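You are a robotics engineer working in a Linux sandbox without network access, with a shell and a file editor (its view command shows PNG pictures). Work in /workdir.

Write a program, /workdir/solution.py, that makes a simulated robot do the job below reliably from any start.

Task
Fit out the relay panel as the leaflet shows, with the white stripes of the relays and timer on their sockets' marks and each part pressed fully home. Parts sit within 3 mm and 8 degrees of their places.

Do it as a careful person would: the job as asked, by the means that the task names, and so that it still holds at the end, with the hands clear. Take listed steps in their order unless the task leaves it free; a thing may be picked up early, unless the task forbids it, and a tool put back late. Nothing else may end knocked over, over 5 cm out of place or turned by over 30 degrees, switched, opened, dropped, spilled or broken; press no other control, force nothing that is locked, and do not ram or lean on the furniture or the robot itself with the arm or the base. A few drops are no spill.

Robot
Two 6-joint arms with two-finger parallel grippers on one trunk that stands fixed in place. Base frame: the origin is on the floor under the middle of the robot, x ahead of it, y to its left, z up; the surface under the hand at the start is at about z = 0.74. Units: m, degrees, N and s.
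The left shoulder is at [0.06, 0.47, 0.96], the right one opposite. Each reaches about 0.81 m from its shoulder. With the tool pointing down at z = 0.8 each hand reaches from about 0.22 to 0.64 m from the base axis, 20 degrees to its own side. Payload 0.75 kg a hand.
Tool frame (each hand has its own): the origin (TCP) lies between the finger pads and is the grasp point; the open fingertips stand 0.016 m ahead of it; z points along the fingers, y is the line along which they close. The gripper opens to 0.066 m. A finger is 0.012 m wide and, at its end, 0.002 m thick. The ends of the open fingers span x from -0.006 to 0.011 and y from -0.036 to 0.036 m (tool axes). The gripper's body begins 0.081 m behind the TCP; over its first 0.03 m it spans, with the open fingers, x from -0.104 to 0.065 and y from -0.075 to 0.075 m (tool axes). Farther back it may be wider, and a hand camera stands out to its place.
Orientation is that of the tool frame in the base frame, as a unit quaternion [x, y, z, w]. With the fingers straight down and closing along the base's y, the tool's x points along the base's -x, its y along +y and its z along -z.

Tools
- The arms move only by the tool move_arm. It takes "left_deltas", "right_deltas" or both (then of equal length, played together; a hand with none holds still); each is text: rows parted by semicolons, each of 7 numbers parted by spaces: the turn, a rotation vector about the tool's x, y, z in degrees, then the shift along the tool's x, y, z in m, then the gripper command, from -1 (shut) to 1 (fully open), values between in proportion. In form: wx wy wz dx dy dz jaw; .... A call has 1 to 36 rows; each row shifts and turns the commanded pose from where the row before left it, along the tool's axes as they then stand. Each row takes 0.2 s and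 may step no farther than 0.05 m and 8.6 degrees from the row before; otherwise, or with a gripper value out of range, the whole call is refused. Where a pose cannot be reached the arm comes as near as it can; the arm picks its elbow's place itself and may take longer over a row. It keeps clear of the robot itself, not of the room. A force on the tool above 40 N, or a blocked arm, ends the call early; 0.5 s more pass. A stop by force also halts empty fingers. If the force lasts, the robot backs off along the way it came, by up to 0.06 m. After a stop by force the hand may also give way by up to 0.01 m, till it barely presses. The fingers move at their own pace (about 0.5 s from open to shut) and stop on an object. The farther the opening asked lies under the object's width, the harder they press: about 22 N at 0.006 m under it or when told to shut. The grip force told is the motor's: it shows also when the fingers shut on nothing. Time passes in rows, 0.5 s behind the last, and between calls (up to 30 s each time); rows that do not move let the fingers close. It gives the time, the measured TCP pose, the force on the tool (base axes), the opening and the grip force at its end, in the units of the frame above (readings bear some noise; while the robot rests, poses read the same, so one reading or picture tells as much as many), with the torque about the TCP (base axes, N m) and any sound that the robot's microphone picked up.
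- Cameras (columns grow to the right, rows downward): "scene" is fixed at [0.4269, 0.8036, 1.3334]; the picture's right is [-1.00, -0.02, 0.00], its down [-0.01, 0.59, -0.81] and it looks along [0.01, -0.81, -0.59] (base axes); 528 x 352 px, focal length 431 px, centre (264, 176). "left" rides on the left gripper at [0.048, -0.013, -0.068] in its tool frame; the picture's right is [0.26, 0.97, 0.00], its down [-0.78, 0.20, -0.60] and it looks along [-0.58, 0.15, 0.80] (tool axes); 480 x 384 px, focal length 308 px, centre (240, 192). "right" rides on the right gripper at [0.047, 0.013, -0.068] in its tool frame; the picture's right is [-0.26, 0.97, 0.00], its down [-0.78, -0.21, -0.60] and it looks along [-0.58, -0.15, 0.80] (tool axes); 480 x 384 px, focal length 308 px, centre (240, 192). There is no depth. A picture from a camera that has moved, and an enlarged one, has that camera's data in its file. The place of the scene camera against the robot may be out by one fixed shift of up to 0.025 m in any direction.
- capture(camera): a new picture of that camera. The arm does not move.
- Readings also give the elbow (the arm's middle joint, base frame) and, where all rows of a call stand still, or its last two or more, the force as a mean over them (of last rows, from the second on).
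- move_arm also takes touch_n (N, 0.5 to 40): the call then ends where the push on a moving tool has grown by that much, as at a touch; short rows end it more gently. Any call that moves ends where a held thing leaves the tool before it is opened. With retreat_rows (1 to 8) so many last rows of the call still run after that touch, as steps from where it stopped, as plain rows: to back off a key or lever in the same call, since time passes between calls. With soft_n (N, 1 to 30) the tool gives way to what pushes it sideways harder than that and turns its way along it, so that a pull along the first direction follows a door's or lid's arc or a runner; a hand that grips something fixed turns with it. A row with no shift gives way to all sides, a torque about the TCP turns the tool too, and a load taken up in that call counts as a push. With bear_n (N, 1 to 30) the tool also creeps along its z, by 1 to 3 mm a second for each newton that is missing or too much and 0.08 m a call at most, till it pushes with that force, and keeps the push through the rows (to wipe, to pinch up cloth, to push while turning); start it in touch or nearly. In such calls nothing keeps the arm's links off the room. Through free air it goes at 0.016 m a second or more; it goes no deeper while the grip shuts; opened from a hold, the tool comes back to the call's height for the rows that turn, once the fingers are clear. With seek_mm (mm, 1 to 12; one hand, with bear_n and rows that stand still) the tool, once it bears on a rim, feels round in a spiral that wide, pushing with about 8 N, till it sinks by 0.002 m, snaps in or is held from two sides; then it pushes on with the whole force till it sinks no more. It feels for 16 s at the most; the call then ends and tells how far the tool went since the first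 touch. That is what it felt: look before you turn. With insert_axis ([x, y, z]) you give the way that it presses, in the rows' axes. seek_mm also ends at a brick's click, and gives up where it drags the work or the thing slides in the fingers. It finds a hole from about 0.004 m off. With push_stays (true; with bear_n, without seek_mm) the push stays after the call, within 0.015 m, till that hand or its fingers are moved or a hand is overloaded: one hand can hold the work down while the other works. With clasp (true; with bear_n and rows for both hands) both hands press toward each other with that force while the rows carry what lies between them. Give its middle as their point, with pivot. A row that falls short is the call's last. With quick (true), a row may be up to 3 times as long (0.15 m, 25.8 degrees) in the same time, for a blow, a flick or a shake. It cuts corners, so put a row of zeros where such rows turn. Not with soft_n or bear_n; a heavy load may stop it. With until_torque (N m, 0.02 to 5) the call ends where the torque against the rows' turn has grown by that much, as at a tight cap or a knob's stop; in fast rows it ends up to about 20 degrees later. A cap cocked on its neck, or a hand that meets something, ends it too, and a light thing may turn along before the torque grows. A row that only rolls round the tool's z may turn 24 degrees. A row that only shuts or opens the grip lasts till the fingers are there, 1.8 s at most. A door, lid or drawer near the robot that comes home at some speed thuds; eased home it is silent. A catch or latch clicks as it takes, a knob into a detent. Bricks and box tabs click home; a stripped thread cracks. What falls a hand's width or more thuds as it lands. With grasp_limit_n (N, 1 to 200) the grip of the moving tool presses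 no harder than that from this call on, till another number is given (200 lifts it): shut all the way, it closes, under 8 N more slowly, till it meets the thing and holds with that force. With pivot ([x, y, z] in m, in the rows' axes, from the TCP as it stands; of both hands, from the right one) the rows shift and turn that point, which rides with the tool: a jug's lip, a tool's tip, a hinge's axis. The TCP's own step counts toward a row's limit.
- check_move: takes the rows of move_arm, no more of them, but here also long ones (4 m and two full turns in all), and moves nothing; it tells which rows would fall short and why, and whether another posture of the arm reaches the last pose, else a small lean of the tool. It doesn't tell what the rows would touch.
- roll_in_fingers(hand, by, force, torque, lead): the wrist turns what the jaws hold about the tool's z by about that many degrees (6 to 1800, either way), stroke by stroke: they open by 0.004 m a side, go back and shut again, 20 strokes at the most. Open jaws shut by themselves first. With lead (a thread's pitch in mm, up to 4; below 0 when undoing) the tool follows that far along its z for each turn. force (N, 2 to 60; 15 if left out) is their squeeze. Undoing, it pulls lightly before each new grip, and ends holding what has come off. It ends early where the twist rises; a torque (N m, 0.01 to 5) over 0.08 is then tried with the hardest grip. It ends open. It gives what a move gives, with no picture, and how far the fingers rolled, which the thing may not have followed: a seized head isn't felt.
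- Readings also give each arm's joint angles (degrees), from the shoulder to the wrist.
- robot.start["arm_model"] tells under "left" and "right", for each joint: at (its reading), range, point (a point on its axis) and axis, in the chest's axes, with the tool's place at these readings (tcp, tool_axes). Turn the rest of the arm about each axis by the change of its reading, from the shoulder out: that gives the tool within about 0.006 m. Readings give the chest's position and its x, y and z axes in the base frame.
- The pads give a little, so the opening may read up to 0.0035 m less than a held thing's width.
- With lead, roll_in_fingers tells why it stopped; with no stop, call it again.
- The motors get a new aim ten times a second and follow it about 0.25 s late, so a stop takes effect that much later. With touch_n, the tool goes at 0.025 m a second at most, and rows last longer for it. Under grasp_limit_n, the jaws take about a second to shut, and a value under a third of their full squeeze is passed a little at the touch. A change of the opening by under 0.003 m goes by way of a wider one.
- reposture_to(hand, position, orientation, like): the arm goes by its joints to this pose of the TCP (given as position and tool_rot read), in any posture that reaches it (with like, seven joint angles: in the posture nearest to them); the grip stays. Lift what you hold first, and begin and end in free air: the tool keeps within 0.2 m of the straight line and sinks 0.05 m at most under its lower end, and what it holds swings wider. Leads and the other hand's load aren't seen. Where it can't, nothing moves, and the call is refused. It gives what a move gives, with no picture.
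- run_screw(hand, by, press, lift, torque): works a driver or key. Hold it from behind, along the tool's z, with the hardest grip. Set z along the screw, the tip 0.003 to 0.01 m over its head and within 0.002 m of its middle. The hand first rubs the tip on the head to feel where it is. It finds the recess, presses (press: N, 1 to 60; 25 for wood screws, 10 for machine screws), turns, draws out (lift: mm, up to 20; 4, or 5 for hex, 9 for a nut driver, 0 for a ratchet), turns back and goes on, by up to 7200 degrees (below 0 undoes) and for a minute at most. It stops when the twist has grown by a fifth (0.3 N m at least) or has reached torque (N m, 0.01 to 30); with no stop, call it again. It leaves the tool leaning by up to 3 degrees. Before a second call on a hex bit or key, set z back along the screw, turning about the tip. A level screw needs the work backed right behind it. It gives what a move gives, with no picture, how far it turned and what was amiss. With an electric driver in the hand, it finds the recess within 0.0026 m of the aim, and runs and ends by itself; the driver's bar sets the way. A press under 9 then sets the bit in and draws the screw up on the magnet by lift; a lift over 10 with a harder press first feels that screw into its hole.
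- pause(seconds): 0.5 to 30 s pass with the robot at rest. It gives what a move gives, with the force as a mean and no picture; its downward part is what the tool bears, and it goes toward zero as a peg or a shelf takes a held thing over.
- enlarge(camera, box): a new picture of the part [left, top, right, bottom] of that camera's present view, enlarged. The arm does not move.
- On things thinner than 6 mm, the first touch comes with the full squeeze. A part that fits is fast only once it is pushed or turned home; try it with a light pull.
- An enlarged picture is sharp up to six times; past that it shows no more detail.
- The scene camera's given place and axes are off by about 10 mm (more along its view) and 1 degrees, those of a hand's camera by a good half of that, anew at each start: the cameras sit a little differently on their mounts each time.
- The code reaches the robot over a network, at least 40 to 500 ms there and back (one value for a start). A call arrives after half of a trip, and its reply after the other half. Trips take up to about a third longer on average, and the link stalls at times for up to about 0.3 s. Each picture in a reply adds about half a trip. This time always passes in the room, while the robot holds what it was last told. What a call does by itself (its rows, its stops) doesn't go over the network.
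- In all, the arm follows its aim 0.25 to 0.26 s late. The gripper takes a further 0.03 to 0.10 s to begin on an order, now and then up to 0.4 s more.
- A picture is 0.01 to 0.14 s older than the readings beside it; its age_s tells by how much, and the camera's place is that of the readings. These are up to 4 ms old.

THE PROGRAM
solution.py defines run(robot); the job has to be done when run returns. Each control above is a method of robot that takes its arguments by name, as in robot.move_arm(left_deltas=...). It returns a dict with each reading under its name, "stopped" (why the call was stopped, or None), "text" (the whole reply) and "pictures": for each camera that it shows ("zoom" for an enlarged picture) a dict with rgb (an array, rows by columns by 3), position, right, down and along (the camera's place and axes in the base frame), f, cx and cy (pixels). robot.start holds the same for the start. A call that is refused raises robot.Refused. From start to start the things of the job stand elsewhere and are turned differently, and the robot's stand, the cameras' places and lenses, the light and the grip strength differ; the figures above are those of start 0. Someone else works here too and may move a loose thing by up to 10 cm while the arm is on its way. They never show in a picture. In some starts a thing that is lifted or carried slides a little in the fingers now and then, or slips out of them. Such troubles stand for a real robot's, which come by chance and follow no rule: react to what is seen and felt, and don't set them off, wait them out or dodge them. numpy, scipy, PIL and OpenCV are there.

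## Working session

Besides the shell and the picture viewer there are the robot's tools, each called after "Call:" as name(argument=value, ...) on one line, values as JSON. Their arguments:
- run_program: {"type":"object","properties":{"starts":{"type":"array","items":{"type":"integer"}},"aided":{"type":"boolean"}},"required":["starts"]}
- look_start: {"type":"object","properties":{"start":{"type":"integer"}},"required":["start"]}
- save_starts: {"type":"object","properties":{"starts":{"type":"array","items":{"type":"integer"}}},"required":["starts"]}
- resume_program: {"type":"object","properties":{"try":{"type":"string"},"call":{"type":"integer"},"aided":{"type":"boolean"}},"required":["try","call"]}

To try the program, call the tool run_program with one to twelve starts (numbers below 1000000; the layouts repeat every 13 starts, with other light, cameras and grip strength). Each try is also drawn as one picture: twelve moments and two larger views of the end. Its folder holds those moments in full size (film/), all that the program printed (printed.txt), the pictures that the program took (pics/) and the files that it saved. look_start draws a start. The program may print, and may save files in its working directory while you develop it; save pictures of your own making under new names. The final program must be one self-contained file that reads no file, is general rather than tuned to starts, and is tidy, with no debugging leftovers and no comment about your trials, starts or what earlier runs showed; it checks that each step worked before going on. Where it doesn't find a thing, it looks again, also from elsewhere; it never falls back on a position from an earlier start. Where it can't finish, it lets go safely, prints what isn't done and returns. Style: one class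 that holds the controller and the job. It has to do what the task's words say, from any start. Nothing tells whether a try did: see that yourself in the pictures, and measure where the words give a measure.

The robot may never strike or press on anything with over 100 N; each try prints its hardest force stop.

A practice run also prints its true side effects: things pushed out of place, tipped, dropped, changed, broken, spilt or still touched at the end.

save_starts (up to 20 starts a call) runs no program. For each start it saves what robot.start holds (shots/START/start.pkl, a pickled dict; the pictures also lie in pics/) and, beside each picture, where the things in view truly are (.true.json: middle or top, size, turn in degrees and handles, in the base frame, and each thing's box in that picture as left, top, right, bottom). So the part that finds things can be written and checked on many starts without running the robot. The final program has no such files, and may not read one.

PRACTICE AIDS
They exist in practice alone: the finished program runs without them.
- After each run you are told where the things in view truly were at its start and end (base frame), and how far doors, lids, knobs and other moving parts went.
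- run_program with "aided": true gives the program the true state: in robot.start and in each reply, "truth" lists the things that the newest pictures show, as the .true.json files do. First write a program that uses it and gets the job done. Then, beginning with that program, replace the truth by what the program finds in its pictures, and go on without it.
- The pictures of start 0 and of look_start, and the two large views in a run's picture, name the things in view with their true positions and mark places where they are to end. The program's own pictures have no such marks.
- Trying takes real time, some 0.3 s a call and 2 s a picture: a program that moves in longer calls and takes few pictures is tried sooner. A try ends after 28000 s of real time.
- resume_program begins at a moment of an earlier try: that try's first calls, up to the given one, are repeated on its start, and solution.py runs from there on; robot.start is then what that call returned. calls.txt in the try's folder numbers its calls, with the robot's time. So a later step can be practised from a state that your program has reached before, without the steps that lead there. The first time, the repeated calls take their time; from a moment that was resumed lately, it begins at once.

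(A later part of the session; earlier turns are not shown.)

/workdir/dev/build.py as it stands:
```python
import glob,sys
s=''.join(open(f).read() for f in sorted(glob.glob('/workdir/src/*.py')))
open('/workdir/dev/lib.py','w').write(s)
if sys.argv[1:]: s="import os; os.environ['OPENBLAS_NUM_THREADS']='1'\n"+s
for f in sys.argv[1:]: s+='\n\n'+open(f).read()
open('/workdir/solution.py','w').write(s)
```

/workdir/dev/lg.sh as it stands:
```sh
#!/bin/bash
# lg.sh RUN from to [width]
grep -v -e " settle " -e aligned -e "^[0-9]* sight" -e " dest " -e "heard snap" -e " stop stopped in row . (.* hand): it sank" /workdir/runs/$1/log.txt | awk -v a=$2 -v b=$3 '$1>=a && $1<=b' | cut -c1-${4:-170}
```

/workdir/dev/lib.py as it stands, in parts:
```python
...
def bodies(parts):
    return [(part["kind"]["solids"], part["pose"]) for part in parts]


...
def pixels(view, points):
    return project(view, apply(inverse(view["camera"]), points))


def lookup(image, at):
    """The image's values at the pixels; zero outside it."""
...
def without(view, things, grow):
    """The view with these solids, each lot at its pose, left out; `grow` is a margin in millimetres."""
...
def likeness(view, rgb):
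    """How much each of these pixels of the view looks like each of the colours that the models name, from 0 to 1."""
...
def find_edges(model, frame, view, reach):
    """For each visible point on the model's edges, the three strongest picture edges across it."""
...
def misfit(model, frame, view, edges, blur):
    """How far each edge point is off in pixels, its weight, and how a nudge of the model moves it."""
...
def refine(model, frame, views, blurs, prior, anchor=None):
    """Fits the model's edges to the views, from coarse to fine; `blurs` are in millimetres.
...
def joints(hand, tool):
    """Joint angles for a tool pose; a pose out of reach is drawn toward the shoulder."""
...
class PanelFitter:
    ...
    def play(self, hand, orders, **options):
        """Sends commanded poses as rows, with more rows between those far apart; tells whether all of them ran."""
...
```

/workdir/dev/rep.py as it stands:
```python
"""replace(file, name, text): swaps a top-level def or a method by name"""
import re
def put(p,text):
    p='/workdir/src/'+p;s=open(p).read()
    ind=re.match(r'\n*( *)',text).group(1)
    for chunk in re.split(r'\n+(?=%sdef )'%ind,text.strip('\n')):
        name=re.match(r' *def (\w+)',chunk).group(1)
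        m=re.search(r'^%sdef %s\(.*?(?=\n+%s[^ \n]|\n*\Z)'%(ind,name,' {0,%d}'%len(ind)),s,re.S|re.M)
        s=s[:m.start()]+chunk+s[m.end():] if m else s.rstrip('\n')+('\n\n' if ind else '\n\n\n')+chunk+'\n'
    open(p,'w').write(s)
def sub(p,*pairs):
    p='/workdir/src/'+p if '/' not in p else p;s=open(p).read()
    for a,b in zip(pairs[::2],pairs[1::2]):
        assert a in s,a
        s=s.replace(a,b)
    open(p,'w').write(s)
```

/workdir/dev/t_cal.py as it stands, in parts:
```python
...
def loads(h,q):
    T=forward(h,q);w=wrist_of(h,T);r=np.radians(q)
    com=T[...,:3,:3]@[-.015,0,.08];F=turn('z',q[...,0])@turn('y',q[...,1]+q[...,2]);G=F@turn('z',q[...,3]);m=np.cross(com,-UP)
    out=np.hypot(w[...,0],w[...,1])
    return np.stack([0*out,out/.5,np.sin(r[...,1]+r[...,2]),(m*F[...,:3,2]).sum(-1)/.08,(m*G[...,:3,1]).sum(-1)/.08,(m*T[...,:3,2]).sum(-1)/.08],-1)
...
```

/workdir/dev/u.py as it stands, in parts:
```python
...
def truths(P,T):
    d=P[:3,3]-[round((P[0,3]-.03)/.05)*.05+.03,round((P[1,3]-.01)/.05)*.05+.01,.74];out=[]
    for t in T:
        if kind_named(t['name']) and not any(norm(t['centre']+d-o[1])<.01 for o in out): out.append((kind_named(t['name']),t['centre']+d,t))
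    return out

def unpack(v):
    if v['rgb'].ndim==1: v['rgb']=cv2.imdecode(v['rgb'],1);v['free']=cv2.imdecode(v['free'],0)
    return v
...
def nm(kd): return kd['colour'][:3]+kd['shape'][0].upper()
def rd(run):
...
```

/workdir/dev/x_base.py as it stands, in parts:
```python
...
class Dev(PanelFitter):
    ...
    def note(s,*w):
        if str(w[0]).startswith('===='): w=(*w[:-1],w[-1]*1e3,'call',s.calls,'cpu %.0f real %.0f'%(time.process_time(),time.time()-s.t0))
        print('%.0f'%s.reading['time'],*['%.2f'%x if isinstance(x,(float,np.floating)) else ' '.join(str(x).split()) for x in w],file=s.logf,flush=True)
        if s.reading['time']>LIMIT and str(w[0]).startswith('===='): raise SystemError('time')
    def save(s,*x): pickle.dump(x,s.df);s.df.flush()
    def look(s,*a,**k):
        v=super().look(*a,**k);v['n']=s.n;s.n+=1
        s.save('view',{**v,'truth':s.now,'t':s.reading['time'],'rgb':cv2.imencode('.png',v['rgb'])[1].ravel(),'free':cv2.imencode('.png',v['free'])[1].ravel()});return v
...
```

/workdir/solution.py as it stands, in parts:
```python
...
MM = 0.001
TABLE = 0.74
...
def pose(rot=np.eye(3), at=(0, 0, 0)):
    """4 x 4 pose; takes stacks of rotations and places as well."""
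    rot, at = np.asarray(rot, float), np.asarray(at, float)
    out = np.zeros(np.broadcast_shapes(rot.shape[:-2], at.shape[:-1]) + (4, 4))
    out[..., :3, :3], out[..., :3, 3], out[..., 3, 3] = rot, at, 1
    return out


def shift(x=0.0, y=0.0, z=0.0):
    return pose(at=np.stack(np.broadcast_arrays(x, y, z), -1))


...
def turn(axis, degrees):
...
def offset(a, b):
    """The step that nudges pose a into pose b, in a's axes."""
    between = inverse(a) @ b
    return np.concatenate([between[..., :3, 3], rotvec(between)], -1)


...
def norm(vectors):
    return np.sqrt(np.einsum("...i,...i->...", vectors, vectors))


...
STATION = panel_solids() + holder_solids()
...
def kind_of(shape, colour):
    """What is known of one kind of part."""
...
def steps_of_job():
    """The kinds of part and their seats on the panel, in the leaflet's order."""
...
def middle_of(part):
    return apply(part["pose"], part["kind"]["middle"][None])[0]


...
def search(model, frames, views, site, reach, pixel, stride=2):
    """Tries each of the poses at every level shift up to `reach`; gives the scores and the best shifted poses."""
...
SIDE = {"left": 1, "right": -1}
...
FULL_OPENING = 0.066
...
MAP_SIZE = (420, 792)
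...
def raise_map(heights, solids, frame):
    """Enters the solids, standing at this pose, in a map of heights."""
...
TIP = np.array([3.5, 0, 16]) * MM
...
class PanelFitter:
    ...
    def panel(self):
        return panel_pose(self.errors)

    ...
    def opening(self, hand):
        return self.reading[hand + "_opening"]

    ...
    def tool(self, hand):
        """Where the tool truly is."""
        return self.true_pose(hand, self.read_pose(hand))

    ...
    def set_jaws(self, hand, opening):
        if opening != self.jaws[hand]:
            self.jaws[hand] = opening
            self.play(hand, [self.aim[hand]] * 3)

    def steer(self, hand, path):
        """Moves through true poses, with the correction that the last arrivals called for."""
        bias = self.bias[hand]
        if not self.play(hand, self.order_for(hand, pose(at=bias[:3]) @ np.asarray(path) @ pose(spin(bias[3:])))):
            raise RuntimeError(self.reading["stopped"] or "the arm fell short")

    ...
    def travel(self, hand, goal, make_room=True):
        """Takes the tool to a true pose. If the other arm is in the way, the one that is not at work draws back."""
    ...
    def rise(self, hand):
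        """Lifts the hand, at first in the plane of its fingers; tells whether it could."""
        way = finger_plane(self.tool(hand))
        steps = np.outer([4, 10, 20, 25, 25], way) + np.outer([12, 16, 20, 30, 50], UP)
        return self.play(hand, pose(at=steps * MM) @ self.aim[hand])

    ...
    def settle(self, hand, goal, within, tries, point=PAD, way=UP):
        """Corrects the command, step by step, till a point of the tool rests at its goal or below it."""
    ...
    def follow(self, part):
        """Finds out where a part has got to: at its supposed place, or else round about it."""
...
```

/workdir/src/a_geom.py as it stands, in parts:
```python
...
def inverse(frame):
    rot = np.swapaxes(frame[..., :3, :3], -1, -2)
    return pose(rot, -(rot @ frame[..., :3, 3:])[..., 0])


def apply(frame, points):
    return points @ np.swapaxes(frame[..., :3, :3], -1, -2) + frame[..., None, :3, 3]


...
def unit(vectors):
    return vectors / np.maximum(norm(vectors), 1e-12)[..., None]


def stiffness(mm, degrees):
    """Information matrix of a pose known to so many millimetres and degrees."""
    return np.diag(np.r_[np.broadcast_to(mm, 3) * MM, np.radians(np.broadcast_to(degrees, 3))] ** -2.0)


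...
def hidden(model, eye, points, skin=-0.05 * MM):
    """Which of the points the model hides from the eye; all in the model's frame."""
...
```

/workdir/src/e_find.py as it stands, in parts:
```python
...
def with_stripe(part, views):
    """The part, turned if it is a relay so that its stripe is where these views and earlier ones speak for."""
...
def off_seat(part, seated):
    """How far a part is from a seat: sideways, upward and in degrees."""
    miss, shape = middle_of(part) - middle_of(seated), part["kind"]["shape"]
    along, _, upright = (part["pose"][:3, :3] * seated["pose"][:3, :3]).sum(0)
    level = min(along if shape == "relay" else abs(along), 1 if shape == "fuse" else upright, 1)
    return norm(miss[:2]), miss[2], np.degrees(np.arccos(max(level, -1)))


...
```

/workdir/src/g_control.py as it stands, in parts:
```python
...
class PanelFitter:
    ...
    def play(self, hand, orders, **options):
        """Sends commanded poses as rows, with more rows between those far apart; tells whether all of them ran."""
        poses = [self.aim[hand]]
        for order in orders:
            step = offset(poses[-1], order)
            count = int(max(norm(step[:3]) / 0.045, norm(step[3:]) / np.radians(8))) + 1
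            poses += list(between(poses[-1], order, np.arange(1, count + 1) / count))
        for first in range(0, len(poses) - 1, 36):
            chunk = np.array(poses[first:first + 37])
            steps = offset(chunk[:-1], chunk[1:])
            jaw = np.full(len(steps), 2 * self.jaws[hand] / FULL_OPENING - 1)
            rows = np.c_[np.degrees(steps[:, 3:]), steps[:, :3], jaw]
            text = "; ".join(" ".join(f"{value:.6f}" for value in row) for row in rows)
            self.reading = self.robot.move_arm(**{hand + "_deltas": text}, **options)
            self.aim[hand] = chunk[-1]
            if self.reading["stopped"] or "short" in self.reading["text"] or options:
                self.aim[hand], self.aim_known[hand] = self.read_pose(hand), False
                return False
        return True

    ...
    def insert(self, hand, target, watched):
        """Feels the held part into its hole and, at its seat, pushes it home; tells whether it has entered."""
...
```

View /workdir/view/a.png

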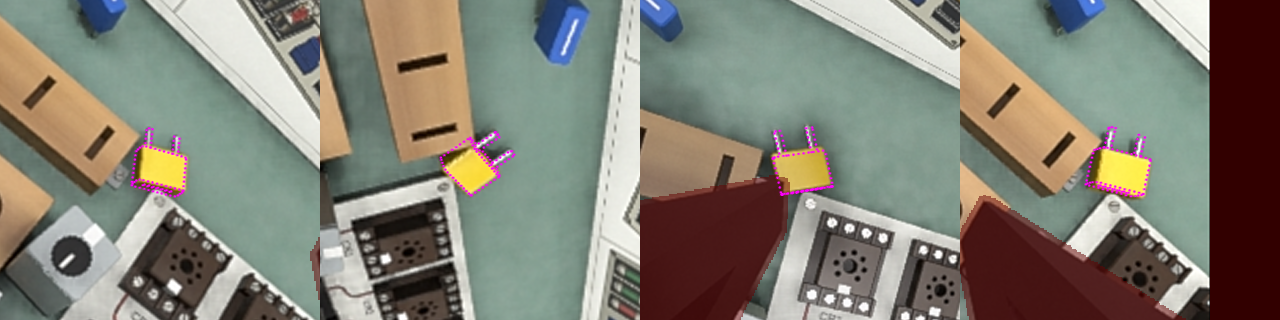

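```bash
cd /workdir && sed -n '137,142p' runs/023_start68/calls.txt | cut -c1-150; cat > dev/mkresume.py <<'E'
"""RUN time [exp.py]: builds a solution.py that goes on from the state saved at that step"""
exec(open('/workdir/dev/u.py').read())
import base64,zlib,subprocess,re
run,t=sys.argv[1],float(sys.argv[2]);D=rd(run)
s=[s for s in D['state'] if s[0]<=t+.6][-1];c=D['cal'][0]
bal={v['hand']:v['balance'] for v in D['view']} if len(c)<6 else c[5]
blob=base64.b64encode(zlib.compress(pickle.dumps((s,c[2],c[3],bal))))
open('/workdir/dev/x_state.py','w').write('''import base64,zlib
STATE=%r
def restored(robot):
    s=Dev(robot);st,s.errors,s.mounts,s.balance=pickle.loads(zlib.decompress(base64.b64decode(STATE)))
    raise_map(s.fixed,STATION,s.panel);s.parts=[{**p,'kind':kind_of(*p['kind'])} for p in st[2]]
    C=cv2.resize(st[3].astype(np.float32),MAP_SIZE[::-1],interpolation=0);C[C<TABLE+.002]=TABLE;s.clutter=C
    for p in s.parts:
        if p.get('home'): raise_map(s.fixed,p['kind']['solids'],p['pose'])
    s.save('cal',s.panel,[],s.errors,s.mounts,{},s.balance)
    for h in SIDE: s.jaws[h]=s.opening(h)
    return s,[dict(kind=a,pose=s.panel@b,home=True) for a,b in steps_of_job()][-st[1]:]
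class Started:
    def __init__(s,robot):
        s.r=robot;s.start=dict(robot.pause(seconds=0.5));s.start['pictures']={h:robot.capture(camera=h)['pictures'][h] for h in SIDE}
    def __getattr__(s,n): return getattr(s.r,n)
def go_on(s,to_do): s.work(to_do)
def run(robot):
    s,to_do=restored(Started(robot))
    try: go_on(s,to_do)
    except Exception: s.note(traceback.format_exc())
    s.note('END cpu %%.0f real %%.0f'%%(time.process_time(),time.time()-s.t0),'home',sum(bool(p.get('home')) for p in s.parts))
'''%blob)
subprocess.run(['python3','/workdir/dev/build.py','/workdir/dev/x_base.py','/workdir/dev/x_state.py',*sys.argv[3:]])
L=[l for l in open(f'/workdir/runs/{run}/calls.txt') if re.search(r'(\d+\.\d+) s',l) and abs(float(re.search(r'(\d+\.\d+) s',l).group(1))-s[0])<4]
print('state at',s[0]);print(*[l[:70] for l in L],sep='\n')
E
cat > dev/x_drag.py <<'E'
def go_on(s,to_do):
    def truth(h,p):
        s.look(h);t=min(s.now,key=lambda t:norm(t['centre']-middle_of(p)));s.note('truth',t['name'],t['centre'],t['yaw'],t['tilt'])
    h='left'
    for site,depths in (((.397,.281),(6,14,26)),((.296,.331),(10,20))):
        p=min(s.parts,key=lambda p:norm(middle_of(p)[:2]-site))
        for k,depth in enumerate(depths):
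            top=middle_of(p)*[1,1,0]+[0,0,TABLE+.0328]
            way=p['pose'][:3,2]*(1 if k%2 else -1)*[1,1,0]
            T=pose(at=top)@turn('z',-30)@turn('y',150)@pose(at=-TIP)
            s.travel(h,shift(z=.05)@T);truth(h,p);s.set_jaws(h,0)
            s.steer(h,shift(z=np.array([32,22,14,8,8])*MM)@T);s.settle(h,shift(z=.008)@T,.0015,3,TIP)
            s.steer(h,shift(z=np.array([4,0,-depth/2,-depth,-depth])*MM)@T);s.note('down',depth,offset(T,s.tool(h))*U,s.reading[h+'_wrist_force'])
            for a in (0,15):
                s.steer(h,pose(at=np.outer(np.arange(a+3,a+16,3)*MM,way))@shift(z=-depth*MM)@T);s.note('drag',(s.tool(h)-T)[:3,3]*1e3,way,s.reading[h+'_wrist_force'])
            s.rise(h);s.set_jaws(h,FULL_OPENING);truth(h,p);s.follow(p)
E
python3 dev/mkresume.py 023_start68 400 dev/x_drag.py
```

```text
137 395.7 s enlarge
138 400.3 s move_arm
139 400.4 s enlarge
140 412.1 s move_arm
141 412.2 s enlarge
142 414.3 s move_arm
state at 400.3
138 400.3 s move_arm

139 400.4 s enlarge
```

Call:
resume_program(try="023_start68", call=139, aided=true)

```text
start 68: the program ran to its end; ended at 403 s after 5 calls; force stops 0; side effects: none; picture: runs/024_start68/film.png
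truly, at the start (base frame, m): blue topped relay middle [0.296, 0.331, 0.756], turned 136.0 degrees; orange relay middle [0.679, 0.34, 0.772], turned 41.0 degrees; blue topped relay middle [0.397, 0.281, 0.756], turned 57.0 degrees; grey timer middle [0.475, 0.213, 0.768], turned 90.0 degrees; green fuse middle [0.354, 0.038, 0.747], turned 82.0 degrees; green fuse middle [0.387, 0.117, 0.747], turned 51.0 degrees; red fuse middle [0.377, -0.042, 0.747], turned 172.0 degrees; clear fuse cover middle [0.543, -0.098, 0.758], turned -87.0 degrees; clear fuse cover middle [0.296, -0.13, 0.758], turned 164.0 degrees; clear fuse cover middle [0.407, -0.3, 0.758], turned 10.0 degrees; red link plug middle [0.541, 0.206, 0.759], turned 118.0 degrees; yellow link plug middle [0.66, 0.125, 0.759], turned -67.0 degrees; blue link plug middle [0.692, 0.398, 0.759], turned 175.0 degrees; black link plug middle [0.3, 0.162, 0.759], turned 163.0 degrees
truly, at the end (base frame, m): blue topped relay middle [0.296, 0.331, 0.756], turned 136.0 degrees; orange relay middle [0.679, 0.34, 0.772], turned 41.0 degrees; blue topped relay middle [0.397, 0.281, 0.756], turned 57.0 degrees; grey timer middle [0.475, 0.213, 0.768], turned 90.0 degrees; green fuse middle [0.354, 0.038, 0.747], turned 82.0 degrees; green fuse middle [0.387, 0.117, 0.747], turned 51.0 degrees; clear fuse cover middle [0.543, -0.098, 0.758], turned -87.0 degrees; clear fuse cover middle [0.407, -0.3, 0.758], turned 10.0 degrees; red link plug middle [0.541, 0.206, 0.759], turned 118.0 degrees; yellow link plug middle [0.66, 0.125, 0.759], turned -67.0 degrees; blue link plug middle [0.692, 0.398, 0.759], turned 175.0 degrees; black link plug middle [0.3, 0.162, 0.759], turned 163.0 degrees; new blue coil middle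 [0.485, -0.36, 0.753], turned -82.0 degrees; grey arc cover middle [0.5, -0.52, 0.83], turned -90.0 degrees; red armature middle [0.5, -0.52, 0.812], turned -90.0 degrees; leaflet middle [0.764, -0.52, 0.873], turned -90.0 degrees
```

```bash
cd /workdir && cat runs/024_start68/log.txt | cut -c1-900
```

```text
403 Traceback (most recent call last): File "solution.py", line 1990, in run try: go_on(s,to_do) ~~~~~^^^^^^^^^ File "solution.py", line 2005, in go_on s.travel(h,shift(z=.05)@T);truth(h,p);s.set_jaws(h,0) ~~~~~~~~^^^^^^^^^^^^^^^^^^ File "solution.py", line 1425, in travel self.steer(hand, [*paced(path, 0.04), goal]) ~~~~~~~~~~^^^^^^^^^^^^^^^^^^^^^^^^^^^^^^^^^^ File "solution.py", line 1401, in steer if not self.play(hand, self.order_for(hand, pose(at=bias[:3]) @ np.asarray(path) @ pose(spin(bias[3:])))): ~~~~~~~~~^^^^^^^^^^^^^^^^^^^^^^^^^^^^^^^^^^^^^^^^^^^^^^^^^^^^^^^^^^^^^^^^^^^^^^^^^^^^^^^^^^^^^^^^^ File "solution.py", line 1961, in play a=s.aim[h];r=super().play(h,o,**k);s.save('move',h,np.array([a,*o]),s.read_pose(h),s.tool(h),s.reading[h+'_wrist_force'],s.reading['time'],s.opening(h)) ~~~~~~~~~~~~^^^^^^^^^ File "solution.py", line 1375, in play self.reading = self.robot.move_arm(**
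403 END cpu 1 real 2 home 0
```

```bash
cd /workdir && cat runs/024_start68/log.txt | cut -c900-1900; sed -i "s/s.note(traceback.format_exc())/s.note([l for l in traceback.format_exc().splitlines() if 'File' in l][-4:],traceback.format_exc().splitlines()[-1])/" dev/x_base.py dev/mkresume.py
```

```text
(no output)
```

```bash
cd /workdir && python3 - <<'E'
import sys;sys.path.insert(0,'dev')
from rep import *
sub('g_control.py',"jaw = np.full(len(steps), 2 * self.jaws[hand] / FULL_OPENING - 1)","jaw = np.full(len(steps), np.clip(2 * self.jaws[hand] / FULL_OPENING - 1, -1, 1))")
E
python3 dev/mkresume.py 023_start68 400 dev/x_drag.py >/dev/null
```

```text
(no output)
```

Call:
resume_program(try="023_start68", call=139, aided=true)

```text
start 68: the program ran to its end; ended at 419 s after 12 calls; force stops 1, the hardest at 42 N; side effects: rp relay3 is still touched; picture: runs/025_start68/film.png
truly, at the start (base frame, m): blue topped relay middle [0.296, 0.331, 0.756], turned 136.0 degrees; orange relay middle [0.679, 0.34, 0.772], turned 41.0 degrees; blue topped relay middle [0.397, 0.281, 0.756], turned 57.0 degrees; grey timer middle [0.475, 0.213, 0.768], turned 90.0 degrees; green fuse middle [0.354, 0.038, 0.747], turned 82.0 degrees; green fuse middle [0.387, 0.117, 0.747], turned 51.0 degrees; red fuse middle [0.377, -0.042, 0.747], turned 172.0 degrees; clear fuse cover middle [0.543, -0.098, 0.758], turned -87.0 degrees; clear fuse cover middle [0.296, -0.13, 0.758], turned 164.0 degrees; clear fuse cover middle [0.407, -0.3, 0.758], turned 10.0 degrees; red link plug middle [0.541, 0.206, 0.759], turned 118.0 degrees; yellow link plug middle [0.66, 0.125, 0.759], turned -67.0 degrees; blue link plug middle [0.692, 0.398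, 0.759], turned 175.0 degrees; black link plug middle [0.3, 0.162, 0.759], turned 163.0 degrees
truly, at the end (base frame, m): blue topped relay middle [0.296, 0.331, 0.756], turned 136.0 degrees; orange relay middle [0.679, 0.34, 0.772], turned 41.0 degrees; blue topped relay middle [0.411, 0.272, 0.756], turned 53.0 degrees; grey timer middle [0.475, 0.213, 0.768], turned 90.0 degrees; red fuse middle [0.377, -0.042, 0.747], turned 172.0 degrees; clear fuse cover middle [0.543, -0.098, 0.758], turned -87.0 degrees; clear fuse cover middle [0.296, -0.13, 0.758], turned 164.0 degrees; clear fuse cover middle [0.407, -0.3, 0.758], turned 10.0 degrees; red link plug middle [0.541, 0.206, 0.759], turned 118.0 degrees; yellow link plug middle [0.66, 0.125, 0.759], turned -67.0 degrees; blue link plug middle [0.692, 0.398, 0.759], turned 175.0 degrees; black link plug middle [0.3, 0.162, 0.759], turned 163.0 degrees; new blue coil middle [0.485, -0.36, 0.753], turned -82.0 degrees; grey arc cover middle [0.5, -0.52, 0.83], turned -90.0 degrees; red armature middle [0.5, -0.52, 0.812], turned -90.0 degrees; leaflet middle [0.764, -0.52, 0.873], turned -90.0 degrees
```

```bash
cd /workdir && dev/lg.sh 025_start68 0 9000 200
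```

```text
410 truth blue topped relay [0.397, 0.281, 0.756] 57.00 90
416 down 6 [-7.3 -0.1 -1.5 -0.6 -2.2 -0. ] [-6.6, 4.7, 24.5]
418 drag [14. -8. 4.9] [ 0.8 -0.5 -0. ] [-15.1, 9.7, 29.4]
419 STOPPED stopped in row 3 (left hand): the force on the tool passed its limit at 42 N (the readings are from after the []
419 [' File "solution.py", line 1990, in run', ' File "solution.py", line 2009, in go_on', ' File "solution.py", line 1402, in steer'] RuntimeError: stopped in row 3 (left hand): the force on the tool
419 END cpu 1 real 18 home 0
```

```bash
cd /workdir; cat > dev/x_drag.py <<'E'
def go_on(s,to_do):
    def truth(h,p):
        s.look(h);t=min(s.now,key=lambda t:norm(t['centre']-middle_of(p)));s.note('truth',t['name'],t['centre'],t['yaw'],t['tilt'])
    h='left'
    for site,depths in (((.397,.281),((2,1,0,0),(4,0,1,.015),(1,-1,0,0))),((.296,.331),((2,.5,.8,.015),))):
        p=min(s.parts,key=lambda p:norm(middle_of(p)[:2]-site))
        for force,wx,wy,off in depths:
            top=(middle_of(p)+off*p['pose'][:3,2])*[1,1,0]+[0,0,TABLE+.0328]
            way=np.array([wx,wy,0])
            T=pose(at=top)@turn('z',-30)@turn('y',150)@pose(at=-TIP)
            s.travel(h,shift(z=.05)@T);truth(h,p);s.set_jaws(h,0)
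            s.steer(h,shift(z=np.array([32,22,14,10,10])*MM)@T);s.settle(h,shift(z=.01)@T,.0015,3,TIP)
            s.note('bias',s.bias[h]*U,(s.tool(h)-T)[:3,3]*1e3)
            s.play(h,pose(at=np.outer(np.r_[np.zeros(8),np.arange(2,31,2),30]*MM,way))@s.aim[h],bear_n=force,insert_axis=(-s.tool(h)[2,:3]).tolist())
            s.note('drag',(s.tool(h)-T)[:3,3]*1e3,way,s.reading[h+'_wrist_force'],s.reading['text'][:200])
            s.rise(h);s.set_jaws(h,FULL_OPENING);truth(h,p);p['pose']=pose(at=.03*way)@p['pose'];s.follow(p)
E
python3 dev/mkresume.py 023_start68 400 dev/x_drag.py >/dev/null
```

```text
(no output)
```

Call:
resume_program(try="023_start68", call=139, aided=true)

```text
start 68: the program ran to its end; ended at 439 s after 22 calls; force stops 0; side effects: none; picture: runs/026_start68/film.png
truly, at the start (base frame, m): blue topped relay middle [0.296, 0.331, 0.756], turned 136.0 degrees; orange relay middle [0.679, 0.34, 0.772], turned 41.0 degrees; blue topped relay middle [0.397, 0.281, 0.756], turned 57.0 degrees; grey timer middle [0.475, 0.213, 0.768], turned 90.0 degrees; green fuse middle [0.354, 0.038, 0.747], turned 82.0 degrees; green fuse middle [0.387, 0.117, 0.747], turned 51.0 degrees; red fuse middle [0.377, -0.042, 0.747], turned 172.0 degrees; clear fuse cover middle [0.543, -0.098, 0.758], turned -87.0 degrees; clear fuse cover middle [0.296, -0.13, 0.758], turned 164.0 degrees; clear fuse cover middle [0.407, -0.3, 0.758], turned 10.0 degrees; red link plug middle [0.541, 0.206, 0.759], turned 118.0 degrees; yellow link plug middle [0.66, 0.125, 0.759], turned -67.0 degrees; blue link plug middle [0.692, 0.398, 0.759], turned 175.0 degrees; black link plug middle [0.3, 0.162, 0.759], turned 163.0 degrees
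truly, at the end (base frame, m): blue topped relay middle [0.296, 0.331, 0.756], turned 136.0 degrees; orange relay middle [0.679, 0.34, 0.772], turned 41.0 degrees; blue topped relay middle [0.41, 0.281, 0.756], turned 56.0 degrees; grey timer middle [0.475, 0.213, 0.768], turned 90.0 degrees; red fuse middle [0.377, -0.042, 0.747], turned 172.0 degrees; clear fuse cover middle [0.543, -0.098, 0.758], turned -87.0 degrees; clear fuse cover middle [0.296, -0.13, 0.758], turned 164.0 degrees; clear fuse cover middle [0.407, -0.3, 0.758], turned 10.0 degrees; red link plug middle [0.541, 0.206, 0.759], turned 118.0 degrees; yellow link plug middle [0.66, 0.125, 0.759], turned -67.0 degrees; blue link plug middle [0.692, 0.398, 0.759], turned 175.0 degrees; black link plug middle [0.3, 0.162, 0.759], turned 163.0 degrees; new blue coil middle [0.485, -0.36, 0.753], turned -82.0 degrees; grey arc cover middle [0.5, -0.52, 0.83], turned -90.0 degrees; red armature middle [0.5, -0.52, 0.812], turned -90.0 degrees; leaflet middle [0.764, -0.52, 0.873], turned -90.0 degrees
```

```bash
cd /workdir && dev/lg.sh 026_start68 0 9000 220
```

```text
410 truth blue topped relay [0.397, 0.281, 0.756] 57.00 90
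415 bias [-1. -1.3 -2. 0. 0. 0. ] [-0.1 0.5 10.3]
420 stop None ["left hand out of reach, approached as far as the arm can: row 21 (row 21: the arm can't take that pose from this posture; short by 0.002 m and 0.0 degrees)"]
420 drag [14.2 0.5 2.3] [1 0 0] [-6.7, 2.8, 7.1] time: 419.7 left_position: [0.4054, 0.2894, 0.7935] left_tool_rot: [0.224, 0.942, -0.062, 0.244] left_wrist_force: [-6.7, 2.8, 7.1] left_ft_torque: [-0.07, -0.02, 0.04] le
424 truth blue topped relay [0.41, 0.281, 0.756] 56.00 90
432 inspect [2, 3] greR g 0.83 o 0.77 from greR 1.11 0.40 2 moved [-14.3 0.5 -0.9] 1 err [-66. 68.7 -12.5] tilt 69 90 yaw 90.00 55 [ 2.5 -0.3 -0.3 -0.6]
436 truth blue topped relay [0.41, 0.281, 0.756] 56.00 90
439 STOPPED None ["left hand out of reach, approached as far as the arm can: row 3 (row 3: the arm can't take that pose from this posture; short by 0.007 m and 0.0 degrees)"]
439 [' File "solution.py", line 1990, in run', ' File "solution.py", line 2006, in go_on', ' File "solution.py", line 1402, in steer'] RuntimeError: the arm fell short
439 END cpu 2 real 29 home 0
```

View /workdir/runs/026_start68/film.png

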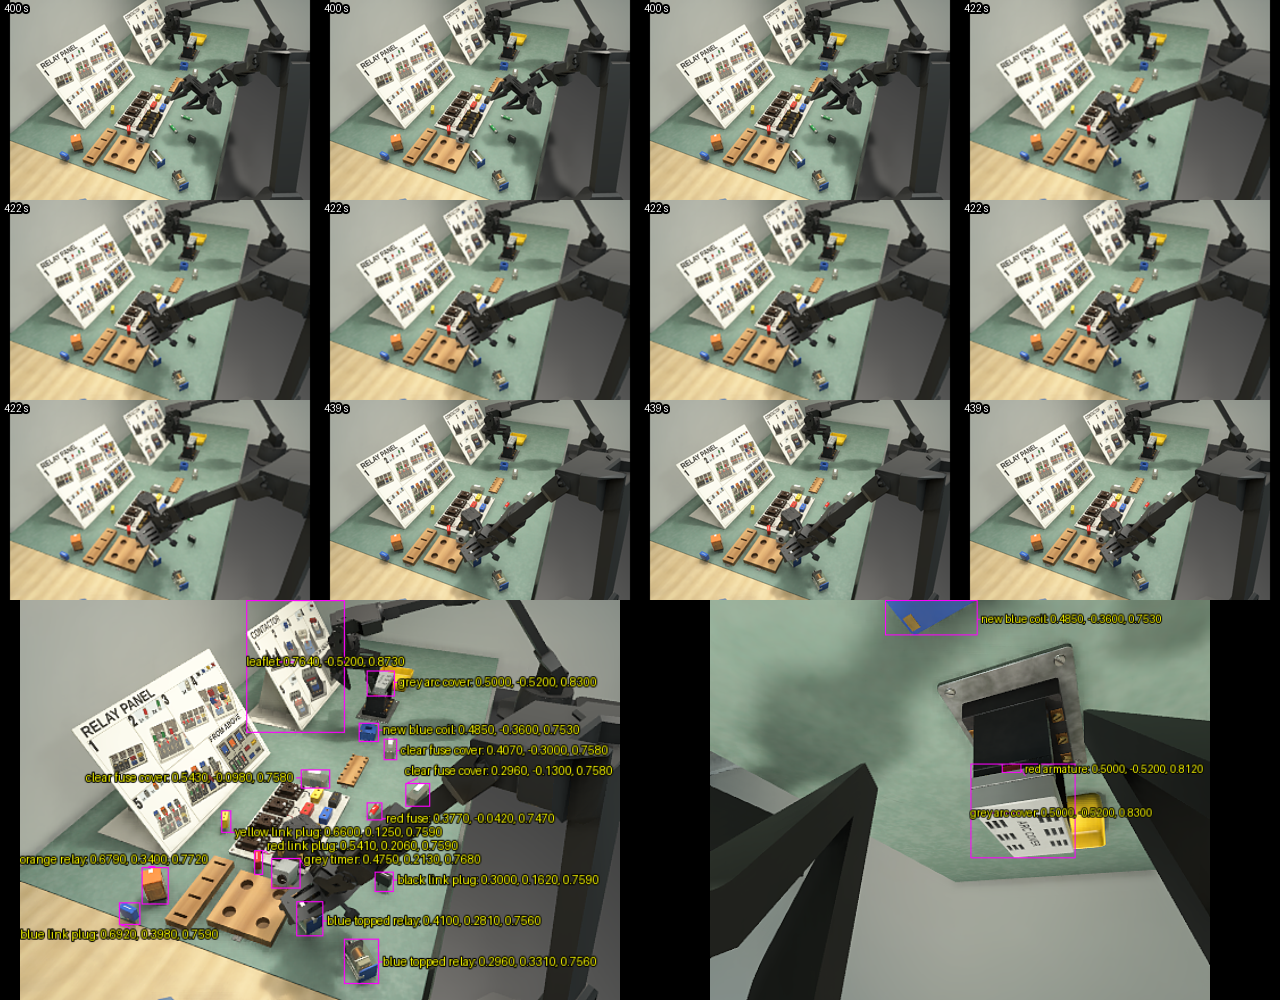

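```bash
cd /workdir/dev && cat > t_a.py <<'E'
from u import *
D=rd('026_start68')
for h,o,r,t,f,tm,op in D['move']: print(h,tm,len(o),joints(h,o[-1]),joints(h,r),op)
E
python3 t_a.py; grep -h "short" ../runs/*/log.txt | cut -c1-220 | head
```

```text
left 410.5 35 [-28.34   6.14 136.19  -7.36   6.18   5.55] [-28.53   7.42 136.11  -6.74   6.41   4.92] 0.0661
left 412.3 4 [-28.34   6.14 136.19  -7.36   6.18   5.55] [-28.5    7.4  136.15  -6.87   6.39   5.07] 0.0
left 413.9 6 [ -28.34   13.86  137.16 -159.96    0.87  158.2 ] [ -28.41   13.79  137.33  174.7     0.64 -176.55] 0.0
left 414.9 3 [ -28.69   14.24  137.24 -168.83    1.26  166.77] [ -28.85   14.16  137.5   166.89    1.21 -169.12] 0.0
left 419.7 25 [-25.95  17.22 131.51 -45.82   2.24  46.13] [-27.59  17.11 133.47  -3.99   0.27   3.14] 0.0
left 422.0 6 [-27.67   4.02 130.99   0.07  15.84  -0.99] [-26.58   5.62 131.11  -3.87  15.35   3.71] 0.0
left 423.6 4 [-27.67   4.02 130.99   0.07  15.84  -0.99] [-26.36   5.52 130.81  -4.59  15.96   4.44] 0.0661
left 427.7 13 [ -7.16  10.91 119.8  -36.76  50.7    3.97] [ -7.3   11.12 120.47 -36.27  50.6    3.95] 0.0661
left 431.6 16 [-57.19  34.23  78.73  23.09  94.16 -71.72] [-56.99  34.45  79.49  22.88  93.76 -71.54] 0.0661
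left 435.8 16 [-26.37   5.97 136.45 -15.28   6.28  15.13] [-26.19   7.38 136.16 -17.77   6.92  17.96] 0.0661
left 437.5 4 [-26.37   5.97 136.45 -15.28   6.28  15.13] [-26.24   7.39 136.34 -17.13   6.38  17.24] 0.0
left 438.7 6 [ -26.37   13.72  137.43 -138.41    1.49  138.39] [-26.57  11.93 136.9  -28.05   1.13  27.67] 0.0
8 ['stopped', 'text', 'left hand would fall short', 'truth', 'pictures']
561 STOPPED None ['left hand out of reach, approached as far as the arm can: row 5 (row 5: joint 6 at its end (1 is at the shoulder); short by 0.005 m and 7.0 degrees)']
562 STOPPED None ['left hand out of reach, approached as far as the arm can: row 1 (row 1: joint 6 at its end (1 is at the shoulder); short by 0.005 m and 7.0 degrees)']
563 STOPPED None ['left hand out of reach, approached as far as the arm can: row 1 (row 1: joint 6 at its end (1 is at the shoulder); short by 0.005 m and 7.0 degrees)']
564 STOPPED None ['left hand out of reach, approached as far as the arm can: row 1 (row 1: joint 6 at its end (1 is at the shoulder); short by 0.006 m and 7.0 degrees)']
564 STOPPED None ['left hand out of reach, approached as far as the arm can: row 1 (row 1: joint 6 at its end (1 is at the shoulder); short by 0.008 m and 7.0 degrees)']
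565 STOPPED None ['left hand out of reach, approached as far as the arm can: row 1 (row 1: joint 6 at its end (1 is at the shoulder); short by 0.009 m and 7.0 degrees)']
566 STOPPED None ['left hand out of reach, approached as far as the arm can: row 1 (row 1: joint 6 at its end (1 is at the shoulder); short by 0.01 m and 7.0 degrees)']
567 STOPPED None ['left hand out of reach, approached as far as the arm can: row 1 (row 1: joint 6 at its end (1 is at the shoulder); short by 0.011 m and 7.0 degrees)']
568 STOPPED None ['left hand out of reach, approached as far as the arm can: row 1 (row 1: joint 6 at its end (1 is at the shoulder); short by 0.009 m and 7.0 degrees)']
```

```bash
cd /workdir/dev; sed -n '/^def make_model/,/^def outlined/p' ../src/a_geom.py | head -70; cat > t_id.py <<'E'
from u import *
def tints(part, views):
    shape = part["kind"]["shape"]
    names = sorted({kind["colour"] for kind, _ in steps_of_job() if kind["shape"] == shape})
    model, total, weights = kind_of(shape, "blue")["fine"], np.zeros(len(names)), 1e-9
    for view in views:
        eye = (inverse(part["pose"]) @ view["camera"])[:3, 3]
        facing = (unit(eye - model["spots"]) * model["spot_normals"]).sum(1)
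        index = np.flatnonzero((facing > 0.2) & (model["colours"] == "blue"))
        index = index[~hidden(part["kind"]["fine"], eye, model["spots"][index])]
        at = pixels(view, apply(part["pose"], model["spots"][index]))
        weight, like = facing[index] * lookup(view["free"], at), likeness(view, lookup(view["rgb"], at))
        total, weights = total + [weight @ like[name] for name in names], weights + weight.sum()
    return dict(zip(names, total / weights)),weights
for r in sys.argv[1:]:
    D=rd(r);P=D['P']
    for w,V,s,c,T,g in D['fit']:
        if w!='inspect' or s=='cover': continue
        W=[{**unpack(dict(D['view'][k])),'camera':cam} for k,cam in V];p=dict(kind=kind_of(s,c),pose=T)
        t=min(truths(P,W[0]['truth']+W[-1]['truth']),key=lambda t:norm(t[1]-middle_of(p)),default=None)
        if t is None or norm(t[1]-middle_of(p))>.02: continue
        S,n=tints(p,W);tc=t[0]['colour'];o=max(v for k,v in S.items() if k!=tc)
        if S.get(tc,0)-o<.5 or c!=tc: print(r,[k for k,_ in V],nm(p['kind']),nm(t[0]),'up %.1f n %.0f'%(T[2,2],n),{k:round(float(v),2) for k,v in S.items()})
E
python3 t_id.py 022_start56 022_start57 023_start67 023_start68 023_start70 | cut -c1-150
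```

```text
def make_model(solids, spacing):
    """Samples the edges and faces of the solids about every `spacing` mm."""
    spacing *= MM
    random = np.random.default_rng(0)
    edges = np.concatenate([edges_of(rings) for rings, _ in solids])
    lengths = norm(edges[:, 1] - edges[:, 0])
    ends = np.cumsum(lengths)
    along = np.arange(spacing / 2, ends[-1], spacing)
    index = np.searchsorted(ends, along)
    share = (ends[index] - along) / lengths[index]
    a, b, first, second = edges[index].transpose(1, 0, 2)
    bend = (first * second).sum(1)
    spots, spot_normals, colours, hulls = [], [], [], []
    for rings, colour in solids:
        low, high = rings
        normals, anchors = facets(rings)
        if norm(high[0] - low[0]) >= 0.3 * MM or len(low) == 4:
            middle = rings.mean((0, 1))
            hulls.append((normals, (normals * anchors).sum(1), middle, norm(rings - middle).max()))
        faces = [np.array([low[k - 1], low[k], high[k], high[k - 1]]) for k in np.roll(range(len(low)), -1)]
        for face, normal in zip(faces + [low, high], normals):
            for p, q in zip(face[1:-1] - face[0], face[2:] - face[0]):
                count = int(norm(np.cross(p, q)) / 2 / (2 * spacing) ** 2 + random.random())
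                mix = (random.random(2) + np.arange(count)[:, None] * [0.7549, 0.5698]) % 1
                mix = np.where(mix.sum(1, keepdims=True) > 1, 1 - mix, mix)
                spots += list(face[0] + mix @ [p, q])
                spot_normals += [normal] * count
                colours += [colour] * count
    spots, spot_normals, colours = np.array(spots), np.array(spot_normals), np.array(colours)
    bare = np.all([((spots + spot_normals * 1e-4) @ hull[0].T > hull[1]).any(1) for hull in hulls], 0)
    corners = np.concatenate([rings.reshape(-1, 3) for rings, _ in solids])
    return {"points": b + (a - b) * share[:, None], "tangents": unit(b - a), "normals": np.array([first, second]),
            "crease": (bend < 0.5) | (bend > 0.9999), "hulls": hulls, "corners": corners,
            "index": index, "share": share,
            "spots": spots[bare], "spot_normals": spot_normals[bare], "colours": colours[bare]}


def hidden(model, eye, points, skin=-0.05 * MM):
    """Which of the points the model hides from the eye; all in the model's frame."""
    out = np.zeros(len(points), bool)
    rays = eye - points
    towards = unit(rays)
    for normals, levels, middle, radius in model["hulls"]:
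        distance = max(norm(eye - middle), radius)
        near = np.flatnonzero(towards @ (eye - middle) >= np.sqrt(distance ** 2 - radius ** 2))
        rate = normals @ rays[near].T
        when = ((levels + skin)[:, None] - normals @ points[near].T) / np.where(np.abs(rate) < 1e-9, 1e-9, rate)
        out[near] |= np.where(rate > -1e-9, when, 1).min(0) > np.where(rate <= -1e-9, when, 0).max(0)
    return out


def outlined(model, eye):
023_start68 [45, 46] greR bluR up 0.0 n 19 {'blue': 0.95, 'grey': 0.02, 'orange': 0.0}
023_start68 [57, 58] bluR greR up 0.3 n 136 {'blue': 0.0, 'grey': 0.7, 'orange': 0.0}
023_start68 [175, 176] bluR greR up -1.0 n 9 {'blue': 0.0, 'grey': 0.18, 'orange': 0.0}
023_start68 [178, 179] bluR greR up 1.0 n 264 {'blue': 0.0, 'grey': 0.85, 'orange': 0.0}
023_start68 [187, 188] bluR greR up -1.0 n 10 {'blue': 0.0, 'grey': 0.14, 'orange': 0.0}
023_start68 [196, 197] bluR greR up 0.0 n 87 {'blue': 0.0, 'grey': 0.23, 'orange': 0.0}
023_start68 [205, 206] bluR greR up -1.0 n 9 {'blue': 0.0, 'grey': 0.08, 'orange': 0.0}
023_start68 [212, 213] bluR greR up 0.0 n 90 {'blue': 0.0, 'grey': 0.29, 'orange': 0.0}
023_start68 [221, 222] bluR greR up -1.0 n 9 {'blue': 0.0, 'grey': 0.16, 'orange': 0.0}
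023_start68 [228, 229] bluR greR up -0.0 n 86 {'blue': 0.0, 'grey': 0.23, 'orange': 0.0}
023_start68 [237, 238] bluR greR up -1.0 n 9 {'blue': 0.0, 'grey': 0.11, 'orange': 0.0}
023_start68 [244, 245] bluR greR up 0.0 n 87 {'blue': 0.0, 'grey': 0.24, 'orange': 0.0}
023_start68 [253, 254] bluR greR up -1.0 n 9 {'blue': 0.0, 'grey': 0.08, 'orange': 0.0}
023_start68 [260, 261] bluR greR up 0.0 n 87 {'blue': 0.0, 'grey': 0.22, 'orange': 0.0}
023_start68 [269, 270] bluR greR up -1.0 n 9 {'blue': 0.0, 'grey': 0.14, 'orange': 0.0}
023_start68 [272, 273] bluR greR up -1.0 n 8 {'blue': 0.0, 'grey': 0.27, 'orange': 0.0}
023_start68 [286, 287] bluR greR up 1.0 n 270 {'blue': 0.0, 'grey': 0.81, 'orange': 0.0}
023_start68 [293, 294] bluR greR up 1.0 n 265 {'blue': 0.0, 'grey': 0.77, 'orange': 0.0}
023_start68 [302, 303] bluR greR up -1.0 n 12 {'blue': 0.0, 'grey': 0.31, 'orange': 0.0}
023_start68 [308, 309] bluR greR up -0.0 n 119 {'blue': 0.0, 'grey': 0.31, 'orange': 0.0}
023_start68 [317, 318] bluR greR up -1.0 n 11 {'blue': 0.0, 'grey': 0.17, 'orange': 0.0}
023_start68 [323, 324] bluR greR up 0.0 n 121 {'blue': 0.0, 'grey': 0.36, 'orange': 0.0}
023_start68 [332, 333] bluR greR up -1.0 n 11 {'blue': 0.0, 'grey': 0.07, 'orange': 0.0}
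023_start68 [338, 339] bluR greR up 0.0 n 81 {'blue': 0.0, 'grey': 0.21, 'orange': 0.0}
023_start68 [347, 348] bluR greR up -1.0 n 10 {'blue': 0.0, 'grey': 0.07, 'orange': 0.0}
023_start68 [353, 354] bluR greR up 0.0 n 81 {'blue': 0.0, 'grey': 0.2, 'orange': 0.0}
023_start68 [362, 363] bluR greR up -1.0 n 11 {'blue': 0.0, 'grey': 0.06, 'orange': 0.0}
023_start68 [368, 369] bluR greR up 0.0 n 81 {'blue': 0.0, 'grey': 0.22, 'orange': 0.0}
023_start68 [377, 378] bluR greR up -1.0 n 11 {'blue': 0.0, 'grey': 0.06, 'orange': 0.0}
023_start68 [383, 384] bluR greR up 0.0 n 81 {'blue': 0.0, 'grey': 0.26, 'orange': 0.0}
023_start68 [392, 393] bluR greR up -1.0 n 11 {'blue': 0.0, 'grey': 0.11, 'orange': 0.0}
023_start70 [181, 182] greR greR up 0.0 n 41 {'blue': 0.0, 'grey': 0.44, 'orange': 0.0}
```

```bash
cd /workdir/dev && grep -n -A8 "^def stiffness" ../src/a_geom.py; python3 - <<'E'
from rep import *
put('e_find.py','''
def fit_in_seat(seated, views):
    """The part as the views show it if it stands straight in this seat, with only its height in doubt."""
    kind, prior = seated["kind"], stiffness((0.1, 0.1, 3), 0.3)
    fits = [refine(kind["fine"], shift(z=lift * MM) @ seated["pose"], views, (0.8, 0.5, 0.3), prior) for lift in (0, 2, 5)]
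    part = with_stripe({"kind": kind, "pose": max(fits, key=lambda fit: fit[2])[0]}, views)
    colour, edges = grade(kind, part["pose"], views)
    return {**part, "grade": 2 * colour * (edges - 0.2), "outline": edges}


def kind_by_colour(part, views, parts):
    """The kind, of the part's shape, whose colour the views show; parts that stand in front of it are left out."""
    kind, site = part["kind"], middle_of(part)
    shares = {other["colour"]: 0 for other, _ in steps_of_job() if other["shape"] == kind["shape"]}
    model, total = kind_of(kind["shape"], "blue")["fine"], 0
    for view in views:
        eye = view["camera"][:3, 3]
        view = without(view, bodies([one for one in parts if norm(middle_of(one) - eye) < norm(site - eye)]), 1)
        index, weight, like = surface_seen(model, part["pose"], view)
        weight = weight * (model["colours"][index] == "blue")
        shares, total = {name: share + weight @ like[name] for name, share in shares.items()}, total + weight.sum()
    shares[kind["colour"]] = 2 * shares[kind["colour"]] + 0.04 * total + 0.1
    return kind_of(kind["shape"], max(shares, key=shares.get))


def surface_seen(model, frame, view):
    """The model's spots that face the camera, how much of each the view shows, and what colours they look like."""
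    eye = (inverse(frame) @ view["camera"])[:3, 3]
    facing = (unit(eye - model["spots"]) * model["spot_normals"]).sum(1)
    index = np.flatnonzero(facing > 0.1)
    index = index[~hidden(model, eye, model["spots"][index])]
    at = pixels(view, apply(frame, model["spots"][index]))
    return index, facing[index] * lookup(view["free"], at) / facing[index].mean(), likeness(view, lookup(view["rgb"], at))


def grade(kind, frame, views):
    """How well the views show the part at this pose: colours and edges, each from 0 to about 1."""
    model, marks = kind["fine"], []
    for view in views:
        index, weight, like = surface_seen(model, frame, view)
        width = max(0.6 * MM * view["f"] / norm(view["camera"][:3, 3] - frame[:3, 3]), 0.6)
        edges = find_edges(kind["rough"], frame, view, 2.5 * width)
        if edges and weight.mean() > 0.4:
            groups = [weight * (model["colours"][index] == name) for name in like]
            shares = [group @ like[name] / (group.sum() + 1e-9) for name, group in zip(like, groups)]
            colour = np.exp(np.average(np.log(np.add(shares, 0.1)), weights=np.sum(groups, 1) ** 0.7))
            marks.append((colour, misfit(kind["rough"], frame, view, edges, width)[1].mean()))
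    return np.mean(marks, 0) if marks else np.zeros(2)
''')
E
cat > t_seat.py <<'E'
from u import *
import collections
R=collections.defaultdict(list)
for r in sys.argv[1:]:
    D=rd(r);P=D['P'];S=[dict(kind=a,pose=P@b) for a,b in steps_of_job()]
    for w,V,s,c,T,g in D['fit']:
        if w!='inspect': continue
        W=[{**unpack(dict(D['view'][k])),'camera':cam} for k,cam in V];p=dict(kind=kind_of(s,c),pose=T)
        for q in S:
            if norm((middle_of(q)-middle_of(p))[:2])>.047: continue
            ts=[t for t in truths(P,W[0]['truth']+W[-1]['truth']) if norm((t[1]-middle_of(q))[:2])<.01]
            t=[t for t in ts if t[0] is q['kind']];near=norm((middle_of(q)-middle_of(p))[:2])<.01
            if (ts and not t and q['kind']['shape']=='relay') or (t and not (near and q['kind']['shape']==s)): continue
            f=fit_in_seat(q,W);a,h,d=off_seat(f,q)
            if t: R[nm(q['kind'])].append('%d:%.1f(%.1f) g%.2f o%.2f'%(t[0][2]['centre'][2]*1e3-700,h*1e3,off_seat(p,q)[1]*1e3,f['grade'],f['outline'])+(' d%.0f'%d if d>2 else '')+('' if kind_by_colour(f,W,[]) is q['kind'] else ' WRONG'))
            else: R['empty'+q['kind']['shape']].append((round(float(f['outline']),2),round(float(f['grade']),2)))
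for k,v in R.items(): print(k,len(v),*(sorted(v)[-4:] if 'empty' in k else v),sep=' | ')
E
python3 t_seat.py 023_start67 023_start68 023_start70
```

```text
90:def stiffness(mm, degrees):
91-    """Information matrix of a pose known to so many millimetres and degrees."""
92-    return np.diag(np.r_[np.broadcast_to(mm, 3) * MM, np.radians(np.broadcast_to(degrees, 3))] ** -2.0)
93-
94-
95-# ---------------------------------------------------------------- solid models
96-
97-def prism(outline, z0, z1, colour, frame=np.eye(4)):
98-    """Convex solid: the rings of corners at its two ends, and its colour."""
greF | 7 | 70:0.2(0.2) g1.03 o0.82 | 70:0.1(0.7) g1.03 o0.84 | 70:0.1(-0.6) g1.13 o0.83 | 70:0.3(0.9) g1.03 o0.82 | 70:0.3(0.3) g1.11 o0.82 | 70:0.2(2.1) g0.92 o0.81 | 70:0.3(0.2) g1.10 o0.84
emptyfuse | 7 | (0.51, 0.13) | (0.57, 0.1) | (0.57, 0.13) | (0.6, 0.15)
emptycover | 45 | (0.83, 1.24) | (0.83, 1.27) | (0.83, 1.3) | (0.84, 1.31)
redF | 3 | 70:0.2(0.6) g1.12 o0.84 | 70:0.5(0.4) g1.18 o0.84 | 70:0.2(0.4) g1.13 o0.82
redP | 8 | 71:1.3(1.3) g1.13 o0.81 | 72:2.6(2.7) g1.01 o0.80 | 72:1.9(1.9) g1.03 o0.80 | 72:2.2(2.2) g1.04 o0.81 | 71:0.9(0.2) g1.14 o0.81 | 71:1.1(16.8) g0.88 o0.77 | 71:1.0(1.0) g0.93 o0.78 | 71:1.2(0.5) g1.05 o0.81
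emptyplug | 14 | (0.3, 0.11) | (0.32, 0.1) | (0.33, 0.13) | (0.33, 0.13)
yelP | 5 | 71:1.3(1.3) g1.05 o0.82 | 74:4.5(4.1) g0.92 o0.80 | 72:2.0(2.0) g0.85 o0.79 | 71:0.9(1.0) g0.85 o0.78 | 71:1.6(1.6) g0.88 o0.79
bluP | 3 | 71:1.1(1.4) g0.93 o0.80 | 71:1.1(1.1) g1.01 o0.80 | 71:2.2(1.2) g1.02 o0.80
blaP | 4 | 70:1.1(0.2) g1.22 o0.80 | 71:1.2(1.2) g1.13 o0.77 | 71:2.0(1.8) g0.95 o0.79 | 71:1.9(1.9) g1.21 o0.80
bluR | 4 | 85:0.3(-0.5) g1.03 o0.85 | 85:0.9(0.2) g0.78 o0.74 | 85:0.5(0.5) g0.99 o0.85 | 84:0.0(-0.1) g1.05 o0.85
oraR | 3 | 85:0.8(0.6) g0.95 o0.84 | 85:0.5(0.5) g1.01 o0.83 | 85:1.0(1.0) g0.91 o0.81 d3
emptyrelay | 5 | (0.35, 0.08) | (0.39, 0.12) | (0.4, 0.12) | (0.5, 0.31)
greR | 1 | 87:1.1(0.3) g1.31 o0.84
```

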